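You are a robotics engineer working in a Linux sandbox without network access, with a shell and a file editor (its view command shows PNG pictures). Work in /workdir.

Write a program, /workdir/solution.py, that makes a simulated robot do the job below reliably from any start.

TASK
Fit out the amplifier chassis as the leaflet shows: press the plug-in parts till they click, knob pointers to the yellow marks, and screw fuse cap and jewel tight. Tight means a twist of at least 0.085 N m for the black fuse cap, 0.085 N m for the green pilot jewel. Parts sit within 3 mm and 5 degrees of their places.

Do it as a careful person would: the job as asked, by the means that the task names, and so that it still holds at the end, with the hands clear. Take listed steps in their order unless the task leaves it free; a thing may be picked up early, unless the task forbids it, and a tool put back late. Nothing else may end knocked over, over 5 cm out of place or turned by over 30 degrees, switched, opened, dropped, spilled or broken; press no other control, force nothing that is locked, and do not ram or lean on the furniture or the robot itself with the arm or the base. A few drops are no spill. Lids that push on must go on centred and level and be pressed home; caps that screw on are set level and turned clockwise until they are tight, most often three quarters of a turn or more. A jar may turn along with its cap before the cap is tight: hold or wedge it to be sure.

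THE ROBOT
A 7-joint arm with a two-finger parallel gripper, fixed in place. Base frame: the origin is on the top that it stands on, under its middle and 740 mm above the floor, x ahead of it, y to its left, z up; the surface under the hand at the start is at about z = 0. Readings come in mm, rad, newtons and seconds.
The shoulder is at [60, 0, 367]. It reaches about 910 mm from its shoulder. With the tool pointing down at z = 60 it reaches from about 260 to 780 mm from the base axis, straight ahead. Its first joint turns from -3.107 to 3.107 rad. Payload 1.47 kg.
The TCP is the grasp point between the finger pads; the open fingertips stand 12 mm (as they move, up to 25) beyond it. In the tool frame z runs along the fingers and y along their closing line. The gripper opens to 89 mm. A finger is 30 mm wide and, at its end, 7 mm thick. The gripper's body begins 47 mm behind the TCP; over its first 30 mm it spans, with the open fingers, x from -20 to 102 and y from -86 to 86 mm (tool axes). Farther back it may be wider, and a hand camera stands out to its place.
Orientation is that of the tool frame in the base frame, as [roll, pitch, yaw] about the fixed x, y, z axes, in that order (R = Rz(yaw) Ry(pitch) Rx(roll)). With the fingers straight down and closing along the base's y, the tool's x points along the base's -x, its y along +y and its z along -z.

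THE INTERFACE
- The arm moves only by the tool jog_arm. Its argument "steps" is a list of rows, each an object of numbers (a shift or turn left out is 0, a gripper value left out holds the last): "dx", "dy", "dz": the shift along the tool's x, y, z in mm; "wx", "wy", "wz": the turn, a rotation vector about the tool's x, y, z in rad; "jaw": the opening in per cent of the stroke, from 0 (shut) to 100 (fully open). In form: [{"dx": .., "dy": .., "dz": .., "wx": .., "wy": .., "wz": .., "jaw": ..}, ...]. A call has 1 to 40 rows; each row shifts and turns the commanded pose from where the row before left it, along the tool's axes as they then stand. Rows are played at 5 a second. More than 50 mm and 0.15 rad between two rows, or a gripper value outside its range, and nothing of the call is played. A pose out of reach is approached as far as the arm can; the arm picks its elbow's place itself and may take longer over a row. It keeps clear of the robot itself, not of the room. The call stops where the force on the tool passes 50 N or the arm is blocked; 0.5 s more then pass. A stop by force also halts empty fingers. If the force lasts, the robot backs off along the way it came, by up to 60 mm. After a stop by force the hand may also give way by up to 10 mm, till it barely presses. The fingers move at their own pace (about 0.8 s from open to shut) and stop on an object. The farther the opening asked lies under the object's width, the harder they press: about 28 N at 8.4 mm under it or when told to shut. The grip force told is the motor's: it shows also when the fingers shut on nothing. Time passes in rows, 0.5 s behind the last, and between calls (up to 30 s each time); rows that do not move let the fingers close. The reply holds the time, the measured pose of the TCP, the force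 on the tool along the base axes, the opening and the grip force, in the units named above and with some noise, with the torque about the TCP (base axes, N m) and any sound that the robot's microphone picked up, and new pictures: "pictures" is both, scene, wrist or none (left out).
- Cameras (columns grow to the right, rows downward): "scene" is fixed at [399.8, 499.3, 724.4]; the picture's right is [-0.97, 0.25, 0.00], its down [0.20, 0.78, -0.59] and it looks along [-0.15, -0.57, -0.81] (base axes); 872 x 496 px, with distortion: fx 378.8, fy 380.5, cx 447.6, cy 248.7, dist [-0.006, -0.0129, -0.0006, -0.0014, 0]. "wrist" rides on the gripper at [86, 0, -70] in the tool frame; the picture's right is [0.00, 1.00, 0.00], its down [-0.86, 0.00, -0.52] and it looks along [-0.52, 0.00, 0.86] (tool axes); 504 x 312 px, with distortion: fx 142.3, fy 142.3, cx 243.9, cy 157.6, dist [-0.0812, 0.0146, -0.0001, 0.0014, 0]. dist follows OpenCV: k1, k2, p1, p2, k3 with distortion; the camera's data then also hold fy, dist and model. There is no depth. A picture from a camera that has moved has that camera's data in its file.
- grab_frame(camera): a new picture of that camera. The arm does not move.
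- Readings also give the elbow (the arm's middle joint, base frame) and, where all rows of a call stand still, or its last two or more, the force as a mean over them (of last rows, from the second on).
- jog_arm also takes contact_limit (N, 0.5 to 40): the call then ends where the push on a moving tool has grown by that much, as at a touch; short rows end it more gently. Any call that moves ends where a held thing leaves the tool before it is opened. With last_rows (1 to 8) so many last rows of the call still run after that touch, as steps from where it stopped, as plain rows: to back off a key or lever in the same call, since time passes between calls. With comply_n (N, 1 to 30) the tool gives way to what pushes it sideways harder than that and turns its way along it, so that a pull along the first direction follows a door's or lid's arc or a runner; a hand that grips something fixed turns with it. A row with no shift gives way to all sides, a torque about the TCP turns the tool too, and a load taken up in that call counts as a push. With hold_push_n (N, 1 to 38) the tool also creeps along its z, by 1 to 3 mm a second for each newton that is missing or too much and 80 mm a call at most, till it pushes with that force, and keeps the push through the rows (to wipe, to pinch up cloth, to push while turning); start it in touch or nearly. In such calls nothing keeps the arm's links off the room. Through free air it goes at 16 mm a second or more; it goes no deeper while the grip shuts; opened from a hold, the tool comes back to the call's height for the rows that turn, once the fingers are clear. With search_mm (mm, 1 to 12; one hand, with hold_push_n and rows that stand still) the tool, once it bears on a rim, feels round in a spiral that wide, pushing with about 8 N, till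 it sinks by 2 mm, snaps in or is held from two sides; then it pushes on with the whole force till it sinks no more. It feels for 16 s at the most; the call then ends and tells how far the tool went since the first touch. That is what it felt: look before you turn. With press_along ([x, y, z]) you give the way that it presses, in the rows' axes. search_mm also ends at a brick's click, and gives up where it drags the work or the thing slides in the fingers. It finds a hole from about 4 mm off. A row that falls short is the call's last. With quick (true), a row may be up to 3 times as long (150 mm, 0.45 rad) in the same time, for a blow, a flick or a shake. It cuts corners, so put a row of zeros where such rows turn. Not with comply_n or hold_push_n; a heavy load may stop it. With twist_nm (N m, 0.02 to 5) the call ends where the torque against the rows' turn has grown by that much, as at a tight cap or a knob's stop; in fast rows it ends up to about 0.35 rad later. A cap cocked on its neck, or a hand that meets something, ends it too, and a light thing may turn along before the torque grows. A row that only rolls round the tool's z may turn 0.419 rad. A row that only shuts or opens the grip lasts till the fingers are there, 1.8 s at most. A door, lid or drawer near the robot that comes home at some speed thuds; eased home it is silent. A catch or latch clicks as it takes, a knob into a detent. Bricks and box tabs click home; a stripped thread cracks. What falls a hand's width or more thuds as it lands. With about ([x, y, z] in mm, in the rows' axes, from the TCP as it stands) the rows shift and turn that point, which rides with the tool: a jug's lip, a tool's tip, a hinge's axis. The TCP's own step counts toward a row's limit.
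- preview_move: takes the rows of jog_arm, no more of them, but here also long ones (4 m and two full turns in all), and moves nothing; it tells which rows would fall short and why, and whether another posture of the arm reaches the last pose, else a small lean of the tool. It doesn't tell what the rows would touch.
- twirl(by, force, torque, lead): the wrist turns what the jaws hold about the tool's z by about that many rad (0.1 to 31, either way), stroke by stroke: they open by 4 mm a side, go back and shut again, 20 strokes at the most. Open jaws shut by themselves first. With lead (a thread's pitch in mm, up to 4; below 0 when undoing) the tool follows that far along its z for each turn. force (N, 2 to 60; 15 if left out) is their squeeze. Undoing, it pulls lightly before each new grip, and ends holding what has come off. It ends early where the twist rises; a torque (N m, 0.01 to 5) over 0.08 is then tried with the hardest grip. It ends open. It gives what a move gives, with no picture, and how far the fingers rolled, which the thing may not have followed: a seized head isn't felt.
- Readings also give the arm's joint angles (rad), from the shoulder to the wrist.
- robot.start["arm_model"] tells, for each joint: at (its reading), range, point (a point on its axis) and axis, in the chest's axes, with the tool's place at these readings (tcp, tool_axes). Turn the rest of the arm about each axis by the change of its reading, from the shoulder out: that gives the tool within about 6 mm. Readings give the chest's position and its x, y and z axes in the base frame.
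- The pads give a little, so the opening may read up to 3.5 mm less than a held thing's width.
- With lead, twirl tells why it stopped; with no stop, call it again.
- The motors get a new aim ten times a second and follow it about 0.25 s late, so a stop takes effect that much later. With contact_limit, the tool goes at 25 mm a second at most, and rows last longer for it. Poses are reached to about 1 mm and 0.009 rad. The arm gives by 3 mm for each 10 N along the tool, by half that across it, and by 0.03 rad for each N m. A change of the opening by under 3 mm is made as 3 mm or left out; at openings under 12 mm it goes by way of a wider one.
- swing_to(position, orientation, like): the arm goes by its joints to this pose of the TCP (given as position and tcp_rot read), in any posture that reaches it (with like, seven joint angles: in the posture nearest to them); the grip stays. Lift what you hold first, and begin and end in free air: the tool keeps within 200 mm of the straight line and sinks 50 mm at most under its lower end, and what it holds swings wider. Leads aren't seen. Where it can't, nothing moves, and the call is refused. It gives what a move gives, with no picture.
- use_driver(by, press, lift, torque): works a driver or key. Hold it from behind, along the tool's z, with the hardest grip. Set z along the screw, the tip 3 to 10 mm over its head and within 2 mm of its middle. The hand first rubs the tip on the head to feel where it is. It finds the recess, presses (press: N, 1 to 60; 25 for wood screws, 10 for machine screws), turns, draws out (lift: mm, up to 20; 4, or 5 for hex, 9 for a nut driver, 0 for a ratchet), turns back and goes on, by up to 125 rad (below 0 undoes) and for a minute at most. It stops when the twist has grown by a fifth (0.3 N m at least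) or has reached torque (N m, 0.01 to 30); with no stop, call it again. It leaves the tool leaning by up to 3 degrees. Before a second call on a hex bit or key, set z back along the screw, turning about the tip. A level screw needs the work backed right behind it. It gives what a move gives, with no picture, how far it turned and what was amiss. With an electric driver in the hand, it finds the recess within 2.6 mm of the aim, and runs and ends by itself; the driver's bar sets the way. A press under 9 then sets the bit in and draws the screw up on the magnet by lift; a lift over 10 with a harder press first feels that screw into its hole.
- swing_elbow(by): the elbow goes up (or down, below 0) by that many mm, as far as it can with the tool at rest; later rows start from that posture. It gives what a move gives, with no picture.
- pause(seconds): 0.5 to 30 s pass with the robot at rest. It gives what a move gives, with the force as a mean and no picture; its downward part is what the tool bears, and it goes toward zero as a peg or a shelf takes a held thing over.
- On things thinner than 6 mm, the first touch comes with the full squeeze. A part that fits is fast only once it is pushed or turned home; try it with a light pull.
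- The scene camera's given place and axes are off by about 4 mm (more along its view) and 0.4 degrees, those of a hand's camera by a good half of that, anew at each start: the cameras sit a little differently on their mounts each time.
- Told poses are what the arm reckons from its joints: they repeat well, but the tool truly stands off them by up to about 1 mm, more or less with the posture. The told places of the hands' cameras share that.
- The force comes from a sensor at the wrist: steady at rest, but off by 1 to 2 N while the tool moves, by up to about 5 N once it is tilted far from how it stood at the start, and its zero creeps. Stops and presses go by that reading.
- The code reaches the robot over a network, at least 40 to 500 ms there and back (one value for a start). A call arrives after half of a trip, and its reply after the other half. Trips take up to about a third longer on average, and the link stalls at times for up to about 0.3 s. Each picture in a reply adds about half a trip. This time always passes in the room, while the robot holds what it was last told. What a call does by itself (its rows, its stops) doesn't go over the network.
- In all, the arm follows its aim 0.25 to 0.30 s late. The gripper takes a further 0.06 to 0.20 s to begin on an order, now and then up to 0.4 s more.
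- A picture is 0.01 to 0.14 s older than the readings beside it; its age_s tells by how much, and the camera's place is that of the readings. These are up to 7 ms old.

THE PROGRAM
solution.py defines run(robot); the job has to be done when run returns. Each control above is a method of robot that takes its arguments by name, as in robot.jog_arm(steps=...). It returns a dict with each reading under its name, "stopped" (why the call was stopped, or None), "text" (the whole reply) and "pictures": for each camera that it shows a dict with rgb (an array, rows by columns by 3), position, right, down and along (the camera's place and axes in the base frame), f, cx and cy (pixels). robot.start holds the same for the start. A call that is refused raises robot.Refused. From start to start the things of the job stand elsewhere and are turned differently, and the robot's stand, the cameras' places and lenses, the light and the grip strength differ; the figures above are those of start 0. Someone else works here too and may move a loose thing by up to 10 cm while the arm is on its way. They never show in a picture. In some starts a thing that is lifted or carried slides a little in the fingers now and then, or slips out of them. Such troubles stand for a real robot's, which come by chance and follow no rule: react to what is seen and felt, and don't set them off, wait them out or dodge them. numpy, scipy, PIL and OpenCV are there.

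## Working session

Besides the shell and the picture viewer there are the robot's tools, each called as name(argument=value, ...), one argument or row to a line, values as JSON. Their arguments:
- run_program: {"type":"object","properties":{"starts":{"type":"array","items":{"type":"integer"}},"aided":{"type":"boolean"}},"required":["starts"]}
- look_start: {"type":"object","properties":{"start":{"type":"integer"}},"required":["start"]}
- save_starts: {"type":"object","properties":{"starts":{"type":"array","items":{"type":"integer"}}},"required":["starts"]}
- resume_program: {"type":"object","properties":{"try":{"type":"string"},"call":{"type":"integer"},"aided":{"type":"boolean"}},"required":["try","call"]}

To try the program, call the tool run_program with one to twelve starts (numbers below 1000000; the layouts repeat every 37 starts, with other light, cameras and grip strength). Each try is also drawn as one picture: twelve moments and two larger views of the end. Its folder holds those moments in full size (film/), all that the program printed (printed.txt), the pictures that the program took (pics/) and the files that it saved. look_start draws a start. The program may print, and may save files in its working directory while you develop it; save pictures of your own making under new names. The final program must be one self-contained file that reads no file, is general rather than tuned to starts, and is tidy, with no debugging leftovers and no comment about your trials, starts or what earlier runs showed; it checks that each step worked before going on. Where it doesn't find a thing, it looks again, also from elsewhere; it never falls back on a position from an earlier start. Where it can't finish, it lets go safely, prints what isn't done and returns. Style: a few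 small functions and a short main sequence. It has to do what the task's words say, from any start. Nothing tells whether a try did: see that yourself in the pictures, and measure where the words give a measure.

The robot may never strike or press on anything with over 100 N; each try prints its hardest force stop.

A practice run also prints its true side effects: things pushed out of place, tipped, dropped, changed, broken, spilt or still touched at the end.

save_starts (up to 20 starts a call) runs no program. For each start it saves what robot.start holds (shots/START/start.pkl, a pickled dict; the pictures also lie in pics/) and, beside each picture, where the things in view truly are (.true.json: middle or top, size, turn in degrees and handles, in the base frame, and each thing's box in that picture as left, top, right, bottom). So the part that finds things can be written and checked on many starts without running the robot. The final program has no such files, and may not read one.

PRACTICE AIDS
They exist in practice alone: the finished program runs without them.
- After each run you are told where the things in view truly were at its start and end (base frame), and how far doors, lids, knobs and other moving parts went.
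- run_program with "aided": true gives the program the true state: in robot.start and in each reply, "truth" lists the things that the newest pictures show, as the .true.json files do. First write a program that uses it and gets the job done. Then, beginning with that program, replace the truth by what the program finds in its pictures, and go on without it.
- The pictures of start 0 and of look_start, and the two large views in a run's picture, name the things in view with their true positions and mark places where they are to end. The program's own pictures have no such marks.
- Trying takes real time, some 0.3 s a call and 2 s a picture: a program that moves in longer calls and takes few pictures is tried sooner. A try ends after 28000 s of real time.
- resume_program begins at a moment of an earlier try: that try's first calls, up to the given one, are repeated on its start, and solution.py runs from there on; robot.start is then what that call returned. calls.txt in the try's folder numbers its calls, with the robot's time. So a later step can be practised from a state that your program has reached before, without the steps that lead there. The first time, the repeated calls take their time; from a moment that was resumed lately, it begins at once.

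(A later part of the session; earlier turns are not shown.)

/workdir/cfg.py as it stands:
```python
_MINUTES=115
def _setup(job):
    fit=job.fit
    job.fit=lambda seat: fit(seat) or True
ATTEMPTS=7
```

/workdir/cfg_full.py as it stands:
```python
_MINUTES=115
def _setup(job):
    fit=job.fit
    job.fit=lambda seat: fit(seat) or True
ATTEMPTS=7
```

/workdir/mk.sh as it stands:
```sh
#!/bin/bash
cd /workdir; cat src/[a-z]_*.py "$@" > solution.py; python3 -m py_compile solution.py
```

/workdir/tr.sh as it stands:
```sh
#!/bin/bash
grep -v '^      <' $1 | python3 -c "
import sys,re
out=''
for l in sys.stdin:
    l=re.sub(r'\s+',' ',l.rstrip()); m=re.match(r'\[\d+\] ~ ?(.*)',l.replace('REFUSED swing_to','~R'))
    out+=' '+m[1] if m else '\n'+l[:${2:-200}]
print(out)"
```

View /workdir/v/a.png

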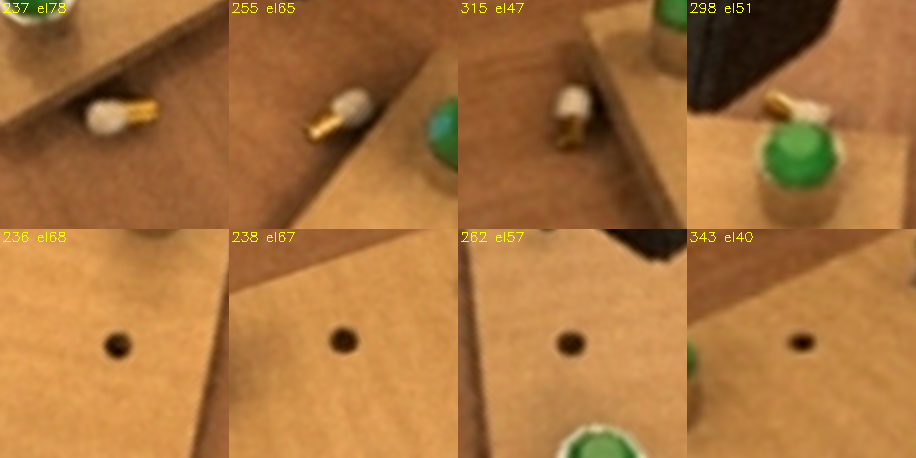

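```bash
cd /workdir && ./tr.sh runs/037_start195/trace.txt 120 | grep -A8 "fit \[fuse cap" | cut -c1-3500
```

```text
[636] fit [fuse cap (152, -70)]
[642] examine <fuse cap [ 352.6 -248.3 10.3] [-0.34, -0.94, 0.0] s0.56 v0.0>
[642] take <fuse cap [ 352.6 -248.3 10.3] [-0.34, -0.94, 0.0] s0.56 v0.0> (lean 47 w20.6 o33 s2.5 h14 r1.7) [ 346.9 -264
[651] put <fuse cap [ 371.7 -336. 14. ] up s1.00 v0.0> (lean 47 w20.6 o33 s2.5 h14 r1.7) [ 353.7 -346.4 31. ] tilt47 T-1.1
[664] examine <fuse cap [ 371.4 -336.6 14. ] up s0.44 v0.0>
[664] take <fuse cap [ 371.4 -336.6 14. ] up s0.44 v0.0> (lean -30 w20.6 o33 s-2.5 h16 r2.7) [ 363. -349.1 37.6] tilt30 insert R R sh0.0 T10.1 search 3 [-1.5 -1.4 -6.1] screw sh0.0 stroke-0.70 tilt22 F5 F1 STOP tighten 3 4 2 3 4 4 3 6 4 3 3 2 4 2 3 1 5 5 0 4 4 3 5 1 3 3 4 3 -0 3 3 F0 STOP tighten -0 2 1 3 -0 -0 3 0 3 2 F2 F6 F0 STOP tighten 1 2 0 2 3 0 2 2 0 -1 F3 F7 F5 F5 F3 F0 STOP tighten -0 0 1 1 2 3 3 2 -0 1 F1 STOP tighten 3 4 3 2 2 2 2 4 1 3 3 F1 STOP tighten 5 2 5 3 3 3 3 3 0 2 3 4 4 2 3 2 1 0 F0 STOP tighten 2 2 4 3 1 0 0 1 1 2 F1 STOP tighten -0 1 1 -1 -0 3 -0 2 -1 1 F1 STOP tighten 2 3 5 2 2 2 2 1 2 3 F1 STOP tighten 4 2 3 2 1 1 1 3 2 3 F6 F1 STOP tighten -1 0 -1 -1 -4 0 0 -1 -0 -1 F1 STOP tighten 3 3 0 2 1 2 2 2 3 4 F1 STOP tighten 2 1 2 3 2 1 3 1 1 2 F4 F6 F0 STOP tighten 3 3 0 1 1 1 -0 1 3 0 F1 STOP tighten 1 2 2 2 3 1 -0 1 2 2 F0 STOP tighten 1 1 1 2 2 2 5 5 4 7 9 9 9 10 1 6 10 13 5 12 7 11 8 12 12 8 6 11 12 9 14 13 16 T-1.3
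[1113] fit [pilot bulb (85, -70)]
[1119] examine <pilot bulb [ 197.4 -128.8 18. ] up s0.39 v0.0>
[1119] take <pilot bulb [ 197.4 -128.8 18. ] up s0.39 v0.0> (lean -7 w10.7 o23 s0.0 h16 r3.3) [ 199.1 -126.3 46.7] tilt7 insert sh0.3 T10.7 search 3 [ 3. -2.1 -0.1] -0.2/9 -1.2/15 -1.4/24 -1.6/25 press T2.0 1.6/8 1.7/14 snap 0.5/18
```

```bash
cd /workdir && cp cfg_full.py cfg.py && ./mk.sh spy.py
```

```text
(no output)
```

run_program(
  starts=[183,197,198,199,200,201,202,203,204,205,206,207],
  aided=true,
)

```text
start 183: the program ran to its end; ended at 7088 s after 2689 calls; force stops 0; side effects: none; picture: runs/038_start183/film.png
truly, at the start (base frame, mm): amplifier chassis middle [237.0, 71.0, 51.0], turned -86.0 degrees; blue filter capacitor middle [240.0, -234.0, 49.0], turned -169.0 degrees; blue filter capacitor middle [300.0, -363.0, 31.0], turned -51.0 degrees; black-based output valve middle [332.0, -173.0, 53.0], turned -90.0 degrees; black-based output valve middle [332.0, -230.0, 53.0], turned -90.0 degrees; brown-based rectifier valve middle [332.0, -287.0, 56.0], turned -90.0 degrees; preamp valve middle [407.0, 498.0, 11.0], turned -22.0 degrees; screening can middle [440.0, 449.0, 14.0], turned -167.0 degrees; preamp valve middle [268.0, 390.0, 41.0], turned -90.0 degrees; screening can middle [332.0, 390.0, 50.0], turned -90.0 degrees; preamp valve middle [268.0, 333.0, 41.0], turned -90.0 degrees; screening can middle [312.0, 339.0, 32.0], turned 133.0 degrees; cream pointer knob middle [207.0, 447.0, 28.0], turned -55.0 degrees; cream pointer knob middle [70.0, 288.0, 10.0], turned -159.0 degrees; cream pointer knob middle [89.0, 428.0, 10.0], turned -43.0 degrees; cream pointer knob middle [48.0, 382.0, 12.0],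 turned -125.0 degrees
truly, at the end (base frame, mm): amplifier chassis middle [237.0, 71.0, 51.0], turned -86.0 degrees; blue filter capacitor middle [237.0, -16.0, 83.0], turned 27.0 degrees; blue filter capacitor middle [233.0, 49.0, 83.0], turned 28.0 degrees; black-based output valve middle [301.0, 79.0, 100.0], turned 110.0 degrees; black-based output valve middle [296.0, 143.0, 100.0], turned -25.0 degrees; brown-based rectifier valve middle [305.0, 12.0, 103.0], turned 110.0 degrees; screening can middle [231.0, 116.0, 84.0], turned -59.0 degrees; screening can middle [224.0, 226.0, 84.0], turned -71.0 degrees; screening can middle [227.0, 171.0, 84.0], turned 113.0 degrees; cream pointer knob middle [161.0, 166.0, 65.0], turned -87.0 degrees; cream pointer knob middle [34.0, 541.0, 10.0], turned -89.0 degrees; cream pointer knob middle [157.0, 221.0, 65.0], turned -89.0 degrees; cream pointer knob middle [164.0, 112.0, 65.0], turned -88.0 degrees; red link plug middle [235.0, -81.0, 67.0], turned -71.0 degrees; black fuse cap middle [175.0, -85.0, 75.0], turned 94.0 degrees; green pilot jewel middle [100.0, -439.0, 15.0], turned 142.0 degrees
Trouble with the jewel: the jewel won't stand up.
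Trouble with the jewel: the jewel won't stand up.
Trouble with the jewel: the jewel won't stand up.
Trouble with the jewel: the jewel won't stand up.
Trouble with the jewel: the jewel won't stand up.
Trouble with the jewel: the jewel won't stand up.
Trouble with the jewel: the jewel won't stand up.
Trouble with the knob: there is no free way for the arm.
Trouble with the knob: the knob won't stand up.
Trouble with the knob: the knob won't stand up.
Trouble with the knob: the knob won't stand up.
Trouble with the knob: the knob won't stand up.
Trouble with the knob: the knob won't stand up.
Trouble with the knob: the knob won't stand up.
The chassis is fitted out.

start 197: the program ran to its end; ended at 3633 s after 1723 calls; force stops 0; side effects: none; picture: runs/038_start197/film.png
truly, at the start (base frame, mm): amplifier chassis middle [272.0, 167.0, 51.0], turned -87.0 degrees; blue filter capacitor middle [333.0, -95.0, 49.0], turned 162.0 degrees; blue filter capacitor middle [311.0, -267.0, 15.0], turned 2.0 degrees; white cartridge fuse middle [197.0, -73.0, 21.0], turned -90.0 degrees; black-based output valve middle [382.0, -73.0, 53.0], turned -90.0 degrees; black-based output valve middle [382.0, -130.0, 53.0], turned -90.0 degrees; brown-based rectifier valve middle [382.0, -187.0, 56.0], turned -90.0 degrees; preamp valve middle [465.0, 476.0, 11.0], turned -116.0 degrees; screening can middle [396.0, 621.0, 14.0], turned 37.0 degrees; preamp valve middle [318.0, 490.0, 41.0], turned -90.0 degrees; screening can middle [388.0, 460.0, 32.0], turned -138.0 degrees; preamp valve middle [318.0, 433.0, 41.0], turned -90.0 degrees; screening can middle [398.0, 366.0, 14.0], turned 86.0 degrees; cream pointer knob middle [257.0, 547.0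, 28.0], turned -55.0 degrees; cream pointer knob middle [250.0, 417.0, 28.0], turned 115.0 degrees; cream pointer knob middle [152.0, 625.0, 10.0], turned -49.0 degrees
truly, at the end (base frame, mm): amplifier chassis middle [271.0, 167.0, 51.0], turned -88.0 degrees; blue filter capacitor middle [267.0, 144.0, 83.0], turned -119.0 degrees; blue filter capacitor middle [269.0, 80.0, 83.0], turned -74.0 degrees; black-based output valve middle [332.0, 238.0, 100.0], turned -57.0 degrees; black-based output valve middle [335.0, 173.0, 100.0], turned -39.0 degrees; brown-based rectifier valve middle [338.0, 106.0, 103.0], turned -41.0 degrees; screening can middle [261.0, 322.0, 84.0], turned 34.0 degrees; screening can middle [264.0, 267.0, 84.0], turned -40.0 degrees; screening can middle [266.0, 212.0, 84.0], turned 15.0 degrees; cream pointer knob middle [199.0, 209.0, 65.0], turned -88.0 degrees; cream pointer knob middle [197.0, 264.0, 65.0], turned -89.0 degrees; cream pointer knob middle [201.0, 154.0, 65.0], turned -88.0 degrees; cream pointer knob middle [195.0, 319.0, 65.0], turned -87.0 degrees; red link plug middle [268.0, 17.0, 71.0], turned -54.0 degrees; black fuse cap middle [205.0, 12.0, 75.0], turned 87.0 degrees; green pilot jewel middle [205.0, 79.0, 72.0], turned 0.0 degrees
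Trouble with the link plug: the link plug is not in its socket.
Trouble with the link plug: the link plug is not in its socket.
Trouble with the link plug: the link plug is not in its socket.
Trouble with the link plug: the link plug is not in its socket.
Trouble with the link plug: the link plug is not in its socket.
Trouble with the link plug: the link plug is not in its socket.
Trouble with the link plug: the link plug is not in its socket.
Trouble with the knob: the fingers didn't get the knob.
The chassis is fitted out.

start 198: the program ran to its end; ended at 2990 s after 1654 calls; force stops 1, the hardest at 82 N; side effects: none; picture: runs/038_start198/film.png
truly, at the start (base frame, mm): amplifier chassis middle [248.0, 128.0, 51.0], turned -90.0 degrees; blue filter capacitor middle [410.0, -64.0, 31.0], turned 7.0 degrees; blue filter capacitor middle [349.0, -292.0, 31.0], turned 106.0 degrees; white cartridge fuse middle [197.0, -123.0, 21.0], turned -90.0 degrees; black-based output valve middle [382.0, -123.0, 53.0], turned -90.0 degrees; black-based output valve middle [382.0, -180.0, 53.0], turned -90.0 degrees; brown-based rectifier valve middle [382.0, -237.0, 56.0], turned -90.0 degrees; preamp valve middle [320.0, 558.0, 11.0], turned 35.0 degrees; screening can middle [391.0, 597.0, 14.0], turned -68.0 degrees; preamp valve middle [318.0, 438.0, 41.0], turned -90.0 degrees; screening can middle [400.0, 435.0, 32.0], turned 145.0 degrees; preamp valve middle [319.0, 381.0, 41.0], turned -90.0 degrees; screening can middle [387.0, 361.0, 32.0], turned -100.0 degrees; cream pointer knob middle [257.0, 495.0, 28.0], turned -55.0 degrees; cream pointer knob middle [258.0, 381.0, 28.0], turned -110.0 degrees; cream pointer knob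 middle [123.0, 496.0, 10.0], turned -143.0 degrees
truly, at the end (base frame, mm): amplifier chassis middle [248.0, 129.0, 51.0], turned -90.0 degrees; blue filter capacitor middle [243.0, 42.0, 83.0], turned -125.0 degrees; blue filter capacitor middle [242.0, 107.0, 83.0], turned 52.0 degrees; black-based output valve middle [311.0, 197.0, 100.0], turned -25.0 degrees; black-based output valve middle [312.0, 132.0, 100.0], turned -26.0 degrees; brown-based rectifier valve middle [312.0, 65.0, 103.0], turned -41.0 degrees; screening can middle [243.0, 284.0, 84.0], turned 142.0 degrees; screening can middle [244.0, 229.0, 84.0], turned 1.0 degrees; screening can middle [244.0, 174.0, 84.0], turned -177.0 degrees; cream pointer knob middle [177.0, 173.0, 65.0], turned -92.0 degrees; cream pointer knob middle [177.0, 228.0, 65.0], turned -92.0 degrees; cream pointer knob middle [178.0, 118.0, 65.0], turned -91.0 degrees; cream pointer knob middle [176.0, 283.0, 65.0], turned -90.0 degrees; red link plug middle [236.0, -24.0, 72.0], turned -12.0 degrees; black fuse cap middle [177.0, -24.0, 75.0], turned -71.0 degrees; green pilot jewel middle [178.0, 43.0, 72.0], turned 58.0 degrees
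The chassis is fitted out.

start 199: the program ran to its end; ended at 2926 s after 1289 calls; force stops 0; side effects: none; picture: runs/038_start199/film.png
truly, at the start (base frame, mm): amplifier chassis middle [354.0, -28.0, 51.0], turned -135.0 degrees; blue filter capacitor middle [227.0, -230.0, 49.0], turned -129.0 degrees; blue filter capacitor middle [20.0, -349.0, 31.0], turned 66.0 degrees; white cartridge fuse middle [123.0, -156.0, 21.0], turned -135.0 degrees; black-based output valve middle [254.0, -286.0, 53.0], turned -135.0 degrees; black-based output valve middle [214.0, -327.0, 53.0], turned -135.0 degrees; brown-based rectifier valve middle [81.0, -437.0, 18.0], turned -36.0 degrees; preamp valve middle [699.0, 209.0, 10.0], turned 46.0 degrees; screening can middle [719.0, 74.0, 14.0], turned -32.0 degrees; preamp valve middle [607.0, 157.0, 41.0], turned -135.0 degrees; screening can middle [615.0, 65.0, 32.0], turned 74.0 degrees; preamp valve middle [520.0, 98.0, 10.0], turned -155.0 degrees; screening can middle [595.0, 25.0, 14.0], turned 43.0 degrees; cream pointer knob middle [604.0, 240.0, 28.0], turned -100.0 degrees; cream pointer knob middle [492.0, 185.0, 28.0], turned 30.0 degrees; cream pointer knob middle [477.0, 295.0, 10.0], turned -166.0 degrees
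truly, at the end (base frame, mm): amplifier chassis middle [354.0, -28.0, 51.0], turned -135.0 degrees; blue filter capacitor middle [335.0, -40.0, 83.0], turned -48.0 degrees; blue filter capacitor middle [289.0, -87.0, 83.0], turned -94.0 degrees; black-based output valve middle [447.0, -25.0, 100.0], turned -160.0 degrees; black-based output valve middle [401.0, -71.0, 100.0], turned -101.0 degrees; brown-based rectifier valve middle [354.0, -119.0, 103.0], turned -151.0 degrees; screening can middle [422.0, 45.0, 84.0], turned -115.0 degrees; screening can middle [461.0, 83.0, 84.0], turned 48.0 degrees; screening can middle [383.0, 6.0, 84.0], turned -101.0 degrees; cream pointer knob middle [336.0, 53.0, 65.0], turned -135.0 degrees; cream pointer knob middle [375.0, 92.0, 65.0], turned -135.0 degrees; cream pointer knob middle [414.0, 131.0, 65.0], turned -135.0 degrees; cream pointer knob middle [297.0, 14.0, 65.0], turned -137.0 degrees; red link plug middle [238.0, -127.0, 66.0], turned -146.0 degrees; black fuse cap middle [195.0, -85.0, 75.0], turned 24.0 degrees; green pilot jewel middle [244.0, -39.0, 72.0], turned -60.0 degrees
The chassis is fitted out.

start 200: the program ran to its end; ended at 2803 s after 1249 calls; force stops 1, the hardest at 50 N; side effects: none; picture: runs/038_start200/film.png
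truly, at the start (base frame, mm): amplifier chassis middle [270.0, 180.0, 51.0], turned -90.0 degrees; blue filter capacitor middle [308.0, -31.0, 45.0], turned -53.0 degrees; blue filter capacitor middle [284.0, -147.0, 49.0], turned 20.0 degrees; white cartridge fuse middle [197.0, -73.0, 21.0], turned -90.0 degrees; black-based output valve middle [382.0, -73.0, 53.0], turned -90.0 degrees; black-based output valve middle [382.0, -130.0, 53.0], turned -90.0 degrees; brown-based rectifier valve middle [415.0, -289.0, 18.0], turned -29.0 degrees; preamp valve middle [444.0, 517.0, 11.0], turned 160.0 degrees; screening can middle [335.0, 674.0, 14.0], turned 133.0 degrees; preamp valve middle [320.0, 490.0, 41.0], turned -86.0 degrees; screening can middle [384.0, 494.0, 50.0], turned -86.0 degrees; preamp valve middle [324.0, 433.0, 41.0], turned -86.0 degrees; screening can middle [370.0, 412.0, 32.0], turned 67.0 degrees; cream pointer knob middle [256.0, 543.0, 28.0], turned -51.0 degrees; cream pointer knob middle [254.0, 437.0, 28.0], turned -167.0 degrees; cream pointer knob middle [111.0, 524.0, 10.0], turned 14.0 degrees
truly, at the end (base frame, mm): amplifier chassis middle [270.0, 180.0, 51.0], turned -90.0 degrees; blue filter capacitor middle [265.0, 94.0, 83.0], turned 171.0 degrees; blue filter capacitor middle [265.0, 158.0, 83.0], turned 84.0 degrees; black-based output valve middle [334.0, 183.0, 100.0], turned -40.0 degrees; black-based output valve middle [334.0, 248.0, 100.0], turned -40.0 degrees; brown-based rectifier valve middle [334.0, 116.0, 103.0], turned -115.0 degrees; screening can middle [267.0, 280.0, 84.0], turned -105.0 degrees; screening can middle [267.0, 335.0, 84.0], turned -30.0 degrees; screening can middle [267.0, 225.0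, 84.0], turned -14.0 degrees; cream pointer knob middle [200.0, 170.0, 65.0], turned -89.0 degrees; cream pointer knob middle [200.0, 225.0, 65.0], turned -89.0 degrees; cream pointer knob middle [200.0, 335.0, 65.0], turned -91.0 degrees; cream pointer knob middle [200.0, 280.0, 65.0], turned -92.0 degrees; red link plug middle [258.0, 28.0, 66.0], turned -55.0 degrees; black fuse cap middle [197.0, 28.0, 75.0], turned 67.0 degrees; green pilot jewel middle [200.0, 95.0, 72.0], turned 16.0 degrees
The chassis is fitted out.

start 201: the program ran to its end; ended at 2893 s after 1453 calls; force stops 0; side effects: none; picture: runs/038_start201/film.png
truly, at the start (base frame, mm): amplifier chassis middle [270.0, 180.0, 51.0], turned -90.0 degrees; blue filter capacitor middle [306.0, -30.0, 45.0], turned 27.0 degrees; blue filter capacitor middle [343.0, -261.0, 31.0], turned -41.0 degrees; white cartridge fuse middle [197.0, -73.0, 21.0], turned -90.0 degrees; black-based output valve middle [382.0, -73.0, 53.0], turned -90.0 degrees; black-based output valve middle [382.0, -130.0, 53.0], turned -90.0 degrees; brown-based rectifier valve middle [420.0, -274.0, 18.0], turned -78.0 degrees; preamp valve middle [319.0, 602.0, 11.0], turned 147.0 degrees; screening can middle [485.0, 533.0, 14.0], turned -162.0 degrees; preamp valve middle [318.0, 490.0, 41.0], turned -90.0 degrees; screening can middle [363.0, 497.0, 32.0], turned 123.0 degrees; preamp valve middle [341.0, 386.0, 11.0], turned 164.0 degrees; screening can middle [408.0, 383.0, 24.0], turned -53.0 degrees; cream pointer knob middle [257.0, 547.0, 28.0], turned -55.0 degrees; cream pointer knob middle [257.0, 433.0, 28.0], turned -110.0 degrees; cream pointer knob middle [151.0, 509.0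, 10.0], turned -156.0 degrees
truly, at the end (base frame, mm): amplifier chassis middle [270.0, 180.0, 51.0], turned -90.0 degrees; blue filter capacitor middle [265.0, 94.0, 83.0], turned -117.0 degrees; blue filter capacitor middle [264.0, 158.0, 83.0], turned 23.0 degrees; black-based output valve middle [334.0, 248.0, 100.0], turned -40.0 degrees; black-based output valve middle [334.0, 183.0, 100.0], turned -25.0 degrees; brown-based rectifier valve middle [334.0, 116.0, 103.0], turned -63.0 degrees; screening can middle [267.0, 280.0, 84.0], turned 79.0 degrees; screening can middle [267.0, 335.0, 84.0], turned 32.0 degrees; screening can middle [267.0, 225.0, 84.0], turned -94.0 degrees; cream pointer knob middle [200.0, 280.0, 65.0], turned -91.0 degrees; cream pointer knob middle [200.0, 335.0, 65.0], turned -90.0 degrees; cream pointer knob middle [200.0, 170.0, 65.0], turned -92.0 degrees; cream pointer knob middle [200.0, 225.0, 65.0], turned -88.0 degrees; red link plug middle [258.0, 28.0, 66.0], turned -56.0 degrees; black fuse cap middle [198.0, 28.0, 75.0], turned -1.0 degrees; green pilot jewel middle [200.0, 95.0, 72.0], turned 136.0 degrees
The chassis is fitted out.

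start 202: the program ran to its end; ended at 3230 s after 1461 calls; force stops 1, the hardest at 50 N; side effects: none; picture: runs/038_start202/film.png
truly, at the start (base frame, mm): amplifier chassis middle [270.0, 180.0, 51.0], turned -90.0 degrees; blue filter capacitor middle [406.0, -17.0, 31.0], turned 89.0 degrees; blue filter capacitor middle [409.0, -180.0, 49.0], turned -132.0 degrees; white cartridge fuse middle [197.0, -73.0, 21.0], turned -90.0 degrees; black-based output valve middle [382.0, -73.0, 53.0], turned -90.0 degrees; black-based output valve middle [382.0, -130.0, 53.0], turned -90.0 degrees; brown-based rectifier valve middle [260.0, -289.0, 18.0], turned 91.0 degrees; preamp valve middle [318.0, 547.0, 41.0], turned -90.0 degrees; screening can middle [334.0, 620.0, 14.0], turned 106.0 degrees; preamp valve middle [318.0, 490.0, 41.0], turned -90.0 degrees; screening can middle [396.0, 494.0, 32.0], turned 124.0 degrees; preamp valve middle [318.0, 386.0, 10.0], turned -111.0 degrees; screening can middle [371.0, 432.0, 32.0], turned 104.0 degrees; cream pointer knob middle [257.0, 547.0, 28.0], turned -55.0 degrees; cream pointer knob middle [257.0, 433.0, 28.0], turned -110.0 degrees; cream pointer knob middle [170.0, 509.0, 28.0], turned 35.0 degrees
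truly, at the end (base frame, mm): amplifier chassis middle [270.0, 180.0, 51.0], turned -90.0 degrees; blue filter capacitor middle [265.0, 93.0, 83.0], turned -117.0 degrees; blue filter capacitor middle [265.0, 157.0, 83.0], turned 173.0 degrees; black-based output valve middle [334.0, 183.0, 100.0], turned -41.0 degrees; black-based output valve middle [334.0, 248.0, 100.0], turned -40.0 degrees; brown-based rectifier valve middle [334.0, 116.0, 103.0], turned -95.0 degrees; screening can middle [267.0, 280.0, 84.0], turned -68.0 degrees; screening can middle [267.0, 335.0, 84.0], turned -43.0 degrees; screening can middle [267.0, 225.0, 84.0], turned -94.0 degrees; cream pointer knob middle [200.0, 280.0, 65.0], turned -90.0 degrees; cream pointer knob middle [200.0, 225.0, 65.0], turned -90.0 degrees; cream pointer knob middle [200.0, 335.0, 65.0], turned -90.0 degrees; cream pointer knob middle [200.0, 170.0, 65.0], turned -89.0 degrees; red link plug middle [286.0, 24.0, 65.0], turned 178.0 degrees; black fuse cap middle [198.0, 28.0, 75.0], turned 73.0 degrees; green pilot jewel middle [200.0, 95.0, 72.0], turned -3.0 degrees
Trouble with the link plug: the link plug is not in its socket.
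Trouble with the link plug: the fingers didn't get the link plug.
Trouble with the link plug: the hand can't get at the link plug.
Trouble with the link plug: the hand can't get at the link plug.
Trouble with the link plug: the hand can't get at the link plug.
Trouble with the link plug: the hand can't get at the link plug.
Trouble with the link plug: the hand can't get at the link plug.
The chassis is fitted out.

start 203: the program ran to its end; ended at 2821 s after 1369 calls; force stops 0; side effects: none; picture: runs/038_start203/film.png
truly, at the start (base frame, mm): amplifier chassis middle [259.0, 79.0, 51.0], turned -93.0 degrees; blue filter capacitor middle [329.0, -193.0, 49.0], turned 42.0 degrees; blue filter capacitor middle [355.0, -365.0, 31.0], turned 130.0 degrees; white cartridge fuse middle [197.0, -173.0, 21.0], turned -90.0 degrees; black-based output valve middle [382.0, -173.0, 53.0], turned -90.0 degrees; black-based output valve middle [382.0, -230.0, 53.0], turned -90.0 degrees; brown-based rectifier valve middle [253.0, -381.0, 18.0], turned -170.0 degrees; preamp valve middle [441.0, 489.0, 11.0], turned 111.0 degrees; screening can middle [382.0, 503.0, 14.0], turned 99.0 degrees; preamp valve middle [318.0, 390.0, 41.0], turned -90.0 degrees; screening can middle [400.0, 390.0, 32.0], turned 116.0 degrees; preamp valve middle [318.0, 333.0, 41.0], turned -90.0 degrees; screening can middle [384.0, 324.0, 32.0], turned 14.0 degrees; cream pointer knob middle [257.0, 447.0, 28.0], turned -55.0 degrees; cream pointer knob middle [185.0, 293.0, 12.0], turned -24.0 degrees; cream pointer knob middle [117.0, 369.0, 10.0], turned -139.0 degrees
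truly, at the end (base frame, mm): amplifier chassis middle [258.0, 79.0, 51.0], turned -93.0 degrees; blue filter capacitor middle [249.0, -8.0, 83.0], turned 105.0 degrees; blue filter capacitor middle [252.0, 57.0, 83.0], turned 74.0 degrees; black-based output valve middle [325.0, 144.0, 100.0], turned -26.0 degrees; black-based output valve middle [323.0, 79.0, 100.0], turned -40.0 degrees; brown-based rectifier valve middle [320.0, 12.0, 103.0], turned 163.0 degrees; screening can middle [262.0, 234.0, 84.0], turned -75.0 degrees; screening can middle [260.0, 179.0, 84.0], turned -23.0 degrees; screening can middle [257.0, 124.0, 84.0], turned -167.0 degrees; cream pointer knob middle [191.0, 127.0, 65.0], turned -93.0 degrees; cream pointer knob middle [188.0, 72.0, 65.0], turned -93.0 degrees; cream pointer knob middle [195.0, 236.0, 65.0], turned -93.0 degrees; cream pointer knob middle [193.0, 182.0, 65.0], turned -92.0 degrees; red link plug middle [240.0, -73.0, 66.0], turned -71.0 degrees; black fuse cap middle [180.0, -70.0, 75.0], turned -154.0 degrees; green pilot jewel middle [185.0, -3.0, 72.0], turned 17.0 degrees
Trouble with the rectifier valve: the arm stopped in row 6: the held thing left the tool; the commanded pose is now the measured one.
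Trouble with the knob: the hand can't get at the knob.
The chassis is fitted out.

start 204: the program ran to its end; ended at 2522 s after 1248 calls; force stops 0; side effects: none; picture: runs/038_start204/film.png
truly, at the start (base frame, mm): amplifier chassis middle [318.0, 68.0, 51.0], turned -91.0 degrees; blue filter capacitor middle [318.0, -173.0, 49.0], turned -90.0 degrees; blue filter capacitor middle [331.0, -369.0, 31.0], turned -180.0 degrees; white cartridge fuse middle [197.0, -173.0, 21.0], turned -90.0 degrees; black-based output valve middle [382.0, -173.0, 53.0], turned -90.0 degrees; black-based output valve middle [382.0, -230.0, 53.0], turned -90.0 degrees; brown-based rectifier valve middle [267.0, -385.0, 18.0], turned -70.0 degrees; preamp valve middle [458.0, 446.0, 11.0], turned -26.0 degrees; screening can middle [406.0, 570.0, 14.0], turned -138.0 degrees; preamp valve middle [318.0, 396.0, 41.0], turned -78.0 degrees; screening can middle [380.0, 409.0, 50.0], turned -78.0 degrees; preamp valve middle [318.0, 291.0, 11.0], turned 4.0 degrees; screening can middle [392.0, 353.0, 50.0], turned -78.0 degrees; cream pointer knob middle [246.0, 439.0, 28.0], turned -43.0 degrees; cream pointer knob middle [289.0, 348.0, 28.0], turned -8.0 degrees; cream pointer knob middle [163.0, 449.0, 28.0], turned 59.0 degrees
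truly, at the end (base frame, mm): amplifier chassis middle [318.0, 68.0, 51.0], turned -91.0 degrees; blue filter capacitor middle [312.0, 46.0, 83.0], turned 79.0 degrees; blue filter capacitor middle [311.0, -18.0, 83.0], turned 5.0 degrees; black-based output valve middle [382.0, 69.0, 100.0], turned -71.0 degrees; black-based output valve middle [384.0, 134.0, 100.0], turned -100.0 degrees; brown-based rectifier valve middle [380.0, 2.0, 103.0], turned -95.0 degrees; screening can middle [316.0, 113.0, 84.0], turned -55.0 degrees; screening can middle [319.0, 223.0, 84.0], turned -59.0 degrees; screening can middle [318.0, 168.0, 84.0], turned -119.0 degrees; cream pointer knob middle [249.0, 115.0, 65.0], turned -90.0 degrees; cream pointer knob middle [252.0, 225.0, 65.0], turned -93.0 degrees; cream pointer knob middle [251.0, 170.0, 65.0], turned -92.0 degrees; cream pointer knob middle [248.0, 60.0, 65.0], turned -93.0 degrees; red link plug middle [303.0, -84.0, 66.0], turned -70.0 degrees; black fuse cap middle [242.0, -82.0, 75.0], turned -122.0 degrees; green pilot jewel middle [246.0, -15.0, 72.0], turned 164.0 degrees
The chassis is fitted out.

start 205: the program ran to its end; ended at 2299 s after 1114 calls; force stops 0; side effects: none; picture: runs/038_start205/film.png
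truly, at the start (base frame, mm): amplifier chassis middle [323.0, 123.0, 51.0], turned -87.0 degrees; blue filter capacitor middle [317.0, -152.0, 49.0], turned -124.0 degrees; blue filter capacitor middle [271.0, -305.0, 31.0], turned -113.0 degrees; black-based output valve middle [382.0, -123.0, 53.0], turned -90.0 degrees; black-based output valve middle [382.0, -180.0, 53.0], turned -90.0 degrees; brown-based rectifier valve middle [407.0, -324.0, 18.0], turned -77.0 degrees; preamp valve middle [335.0, 560.0, 11.0], turned -120.0 degrees; screening can middle [438.0, 550.0, 14.0], turned -57.0 degrees; preamp valve middle [318.0, 440.0, 41.0], turned -90.0 degrees; screening can middle [382.0, 440.0, 50.0], turned -90.0 degrees; preamp valve middle [318.0, 383.0, 41.0], turned -90.0 degrees; screening can middle [415.0, 336.0, 14.0], turned -94.0 degrees; cream pointer knob middle [257.0, 497.0, 28.0], turned -55.0 degrees; cream pointer knob middle [263.0, 403.0, 28.0], turned 119.0 degrees; cream pointer knob middle [133.0, 416.0, 10.0], turned 115.0 degrees; cream pointer knob middle [117.0, 501.0, 10.0], turned 66.0 degrees
truly, at the end (base frame, mm): amplifier chassis middle [323.0, 123.0, 51.0], turned -87.0 degrees; blue filter capacitor middle [319.0, 101.0, 83.0], turned -90.0 degrees; blue filter capacitor middle [323.0, 36.0, 83.0], turned 87.0 degrees; black-based output valve middle [387.0, 129.0, 100.0], turned -9.0 degrees; black-based output valve middle [384.0, 194.0, 100.0], turned -71.0 degrees; brown-based rectifier valve middle [390.0, 62.0, 103.0], turned 99.0 degrees; screening can middle [316.0, 223.0, 84.0], turned -120.0 degrees; screening can middle [313.0, 278.0, 84.0], turned -36.0 degrees; screening can middle [318.0, 168.0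, 84.0], turned -153.0 degrees; cream pointer knob middle [251.0, 165.0, 65.0], turned -86.0 degrees; cream pointer knob middle [249.0, 220.0, 65.0], turned -87.0 degrees; cream pointer knob middle [254.0, 110.0, 65.0], turned -87.0 degrees; cream pointer knob middle [246.0, 275.0, 65.0], turned -89.0 degrees; red link plug middle [318.0, -29.0, 66.0], turned -70.0 degrees; black fuse cap middle [258.0, -32.0, 75.0], turned 103.0 degrees; green pilot jewel middle [257.0, 35.0, 72.0], turned -20.0 degrees
The chassis is fitted out.

start 206: the program ran to its end; ended at 2562 s after 1262 calls; force stops 0; side effects: none; picture: runs/038_start206/film.png
truly, at the start (base frame, mm): amplifier chassis middle [276.0, 214.0, 51.0], turned -88.0 degrees; blue filter capacitor middle [331.0, -69.0, 49.0], turned 86.0 degrees; blue filter capacitor middle [394.0, -193.0, 31.0], turned -6.0 degrees; black-based output valve middle [382.0, -23.0, 53.0], turned -90.0 degrees; black-based output valve middle [382.0, -80.0, 53.0], turned -90.0 degrees; brown-based rectifier valve middle [296.0, -251.0, 18.0], turned -90.0 degrees; preamp valve middle [393.0, 648.0, 10.0], turned 74.0 degrees; screening can middle [513.0, 630.0, 14.0], turned -170.0 degrees; preamp valve middle [318.0, 540.0, 41.0], turned -90.0 degrees; screening can middle [382.0, 540.0, 50.0], turned -90.0 degrees; preamp valve middle [318.0, 483.0, 41.0], turned -90.0 degrees; screening can middle [430.0, 416.0, 14.0], turned -68.0 degrees; cream pointer knob middle [257.0, 597.0, 28.0], turned -55.0 degrees; cream pointer knob middle [185.0, 459.0, 28.0], turned -146.0 degrees; cream pointer knob middle [119.0, 524.0, 12.0], turned -10.0 degrees; cream pointer knob middle [164.0, 645.0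, 10.0], turned -152.0 degrees
truly, at the end (base frame, mm): amplifier chassis middle [276.0, 214.0, 51.0], turned -88.0 degrees; blue filter capacitor middle [272.0, 192.0, 83.0], turned 125.0 degrees; blue filter capacitor middle [274.0, 127.0, 83.0], turned -62.0 degrees; black-based output valve middle [340.0, 219.0, 100.0], turned -26.0 degrees; black-based output valve middle [339.0, 284.0, 100.0], turned 94.0 degrees; brown-based rectifier valve middle [342.0, 152.0, 103.0], turned -31.0 degrees; screening can middle [272.0, 259.0, 84.0], turned -31.0 degrees; screening can middle [269.0, 369.0, 84.0], turned -131.0 degrees; screening can middle [271.0, 314.0, 84.0], turned -161.0 degrees; cream pointer knob middle [204.0, 312.0, 65.0], turned -88.0 degrees; cream pointer knob middle [202.0, 367.0, 65.0], turned -88.0 degrees; cream pointer knob middle [207.0, 202.0, 65.0], turned -90.0 degrees; cream pointer knob middle [205.0, 257.0, 65.0], turned -90.0 degrees; red link plug middle [269.0, 62.0, 66.0], turned -100.0 degrees; black fuse cap middle [209.0, 60.0, 75.0], turned -165.0 degrees; green pilot jewel middle [209.0, 127.0, 72.0], turned -1.0 degrees
Trouble with the jewel: the jewel has moved.
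The chassis is fitted out.

start 207: the program ran to its end; ended at 3127 s after 1425 calls; force stops 0; side effects: none; picture: runs/038_start207/film.png
truly, at the start (base frame, mm): amplifier chassis middle [264.0, 226.0, 51.0], turned -89.0 degrees; blue filter capacitor middle [345.0, -25.0, 49.0], turned -54.0 degrees; blue filter capacitor middle [396.0, -228.0, 31.0], turned 73.0 degrees; white cartridge fuse middle [197.0, -23.0, 21.0], turned -90.0 degrees; black-based output valve middle [408.0, 36.0, 16.0], turned -158.0 degrees; black-based output valve middle [382.0, -80.0, 53.0], turned -90.0 degrees; brown-based rectifier valve middle [304.0, -241.0, 18.0], turned -143.0 degrees; preamp valve middle [452.0, 580.0, 11.0], turned -15.0 degrees; screening can middle [443.0, 661.0, 14.0], turned 159.0 degrees; preamp valve middle [347.0, 434.0, 29.0], turned -93.0 degrees; screening can middle [345.0, 533.0, 32.0], turned 143.0 degrees; preamp valve middle [318.0, 483.0, 41.0], turned -90.0 degrees; screening can middle [411.0, 371.0, 14.0], turned 88.0 degrees; cream pointer knob middle [257.0, 597.0, 28.0], turned -55.0 degrees; cream pointer knob middle [257.0, 483.0, 28.0], turned -110.0 degrees; cream pointer knob middle [145.0, 625.0, 10.0], turned -89.0 degrees
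truly, at the end (base frame, mm): amplifier chassis middle [264.0, 226.0, 51.0], turned -89.0 degrees; blue filter capacitor middle [260.0, 203.0, 83.0], turned -35.0 degrees; blue filter capacitor middle [260.0, 139.0, 83.0], turned 32.0 degrees; black-based output valve middle [328.0, 230.0, 100.0], turned -107.0 degrees; black-based output valve middle [327.0, 295.0, 100.0], turned 95.0 degrees; brown-based rectifier valve middle [329.0, 163.0, 103.0], turned -26.0 degrees; screening can middle [259.0, 381.0, 84.0], turned -89.0 degrees; screening can middle [260.0, 326.0, 84.0], turned 106.0 degrees; screening can middle [260.0, 271.0, 84.0], turned 20.0 degrees; cream pointer knob middle [194.0, 215.0, 65.0], turned -89.0 degrees; cream pointer knob middle [192.0, 380.0, 65.0], turned -91.0 degrees; cream pointer knob middle [193.0, 325.0, 65.0], turned -89.0 degrees; cream pointer knob middle [193.0, 270.0, 65.0], turned -89.0 degrees; red link plug middle [254.0, 74.0, 66.0], turned -101.0 degrees; black fuse cap middle [194.0, 73.0, 75.0], turned 160.0 degrees; green pilot jewel middle [195.0, 140.0, 72.0], turned 116.0 degrees
Trouble with the output valve: the output valve has moved.
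The chassis is fitted out.
```

```bash
cd /workdir && for s in 197 198 202; do echo "=== $s"; ./tr.sh runs/038_start$s/trace.txt 170 | awk '/fit \[link/{f=1} /fit \[fuse \(/{f=0} f' | cut -c1-420 | head -24; grep "link plug" runs/038_start$s/trace.txt | head -1; done; grep "##" runs/038_*/trace.txt | cut -c1-200
```

```text
=== 197
[609] fit [link plug (152, -10)]
[616] examine <link plug [256.1 -72.9 23.5] up s0.74 v0.0>
[616] take <link plug [256.1 -72.9 23.5] up s0.74 v0.0> (lean -0 w24.0 o36 s0.0 h13 r1.4) [256.1 -72.9 48.9] tilt0 insert sh0.0 T9.4 search 3 [ 3.5 1.6 -1.1] SIDE1 -1.3/8 -1.9/15(d1.7) -2.4/23(d2.0) -2.6/24(d1.8) -2.8/28(d1.9) press T6.6
[651] !! feel_top the link plug is not in its socket
[701] survey [269.664, 167.685, 4.758] [3.0, 330.0, 55.0] 9
[709] examine <link plug [268.9 17.4 66.5] up s0.72 v0.0> press T6.6
[714] !! feel_top the link plug is not in its socket
[766] survey [269.769, 167.551, 4.758] [-1.0, 325.0, 55.0] 9
[774] examine <link plug [268.6 17.4 66.5] up s0.74 v0.0> press T6.6
[779] !! feel_top the link plug is not in its socket
[833] survey [269.812, 167.487, 4.757] [0.0, 331.0, 55.0] 9
[840] examine <link plug [268.8 17.1 66.5] up s0.75 v0.0> press T6.5
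[845] !! feel_top the link plug is not in its socket
[894] survey [269.739, 167.606, 4.758] [11.0, 327.0, 55.0] 9
[903] examine <link plug [268.8 17.1 66.5] up s0.72 v0.0> press T6.8
[909] !! feel_top the link plug is not in its socket
[958] survey [269.677, 167.657, 4.757] [2.0, 326.0, 55.0] 9
[967] examine <link plug [268.5 17.5 66.5] up s0.75 v0.0> press T6.7
[972] !! feel_top the link plug is not in its socket
[1028] survey [269.713, 167.496, 4.757] [2.0, 327.0, 55.0] 9
[1035] examine <link plug [269. 17.5 66.5] up s0.74 v0.0> press T6.7
[1040] !! feel_top the link plug is not in its socket
      <link plug [256.2 -73.1  23.5] up s0.75 v0.0> 
=== 198
[582] fit [link plug (152, -10)]
[589] examine <link plug [ 257. -122.3 23.5] up s0.71 v0.0>
[589] take <link plug [ 257. -122.3 23.5] up s0.71 v0.0> (lean -0 w24.0 o36 s0.0 h13 r1.4) [ 257. -122.3 48.9] tilt0 insert R R sh0.0 T7.3 search 3 [ -0.8 -1.4 -10.4] snap stopped in row 8: the force on the tool passed its limit at 82 N (the
      <link plug [ 256.7 -122.3   23.5] up s0.71 v0.0> 
=== 202
[557] fit [link plug (152, -10)]
[563] examine <link plug [257.2 -73.6 23.5] up s0.73 v0.0>
[563] take <link plug [257.2 -73.6 23.5] up s0.73 v0.0> (lean -0 w24.0 o36 s0.0 h13 r1.4) [257.2 -73.6 48.9] tilt0 insert sh0.0 T7.4 search 3 [-0.2 -1.1 0.1] SIDE1 0.0/18 -0.1/26 press T-4.5
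[593] !! feel_top the link plug is not in its socket
[648] survey [269.629, 179.767, 4.712] [23.0, 336.0, 55.0] 9
[661] examine <link plug [280.6 16.7 64.5] [-0.0, 0.0, -1.0] s0.51 v0.0>
[661] take <link plug [280.6 16.7 64.5] [-0.0, 0.0, -1.0] s0.51 v0.0> (lean 150 w24.0 o36 s7.5 h15 r3.3) [268.4 -3.6 83.7] tilt30
[668] ## stopped in row 1: the force on the tool passed its limit at 50 N (the readings are from af [268.4 -3.3 85.7]
[668] !! take the fingers didn't get the link plug
[719] survey [269.5, 179.731, 4.712] [22.0, 338.0, 55.0] 9
[726] examine <link plug [285.8 22.5 64.5] [0.0, -0.0, -1.0] s0.27 v0.0>
[726] make_room <link plug [285.8 22.5 64.5] [0.0, -0.0, -1.0] s0.27 v0.0>
[726] !! make_room the hand can't get at the link plug retreat
[775] survey [269.583, 179.747, 4.712] [25.0, 337.0, 55.0] 9
[782] examine <link plug [286.1 23.1 64.5] [0.0, -0.0, -1.0] s0.45 v0.0>
[782] make_room <link plug [286.1 23.1 64.5] [0.0, -0.0, -1.0] s0.45 v0.0>
[782] !! make_room the hand can't get at the link plug
[787] examine <link plug [286.1 22.7 64.5] [0.0, 0.0, -1.0] s0.49 v0.0>
[787] make_room <link plug [286.1 22.7 64.5] [0.0, 0.0, -1.0] s0.49 v0.0>
[787] !! make_room the hand can't get at the link plug
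[795] examine <link plug [286.1 22.9 64.5] [0.0, 0.0, -1.0] s0.40 v0.0>
[795] make_room <link plug [286.1 22.9 64.5] [0.0, 0.0, -1.0] s0.40 v0.0>
[795] !! make_room the hand can't get at the link plug
[802] examine <link plug [286.1 22.6 64.5] [0.0, 0.0, -1.0] s0.49 v0.0>
      <link plug [257.1 -73.5  23.5] up s0.71 v0.0> 
runs/038_start198/trace.txt:[1652] ## snap stopped in row 29: the force on the tool changed by as much as was asked; the commanded po [177.3 119.1  98.7]
runs/038_start202/trace.txt:[668] ##  stopped in row 1: the force on the tool passed its limit at 50 N (the readings are from af [268.4  -3.3  85.7]
runs/038_start203/trace.txt:[125] ## thud stopped in row 6: the held thing left the tool; the commanded pose is now the measured one [ 245.8 -372.8  213.2]
```

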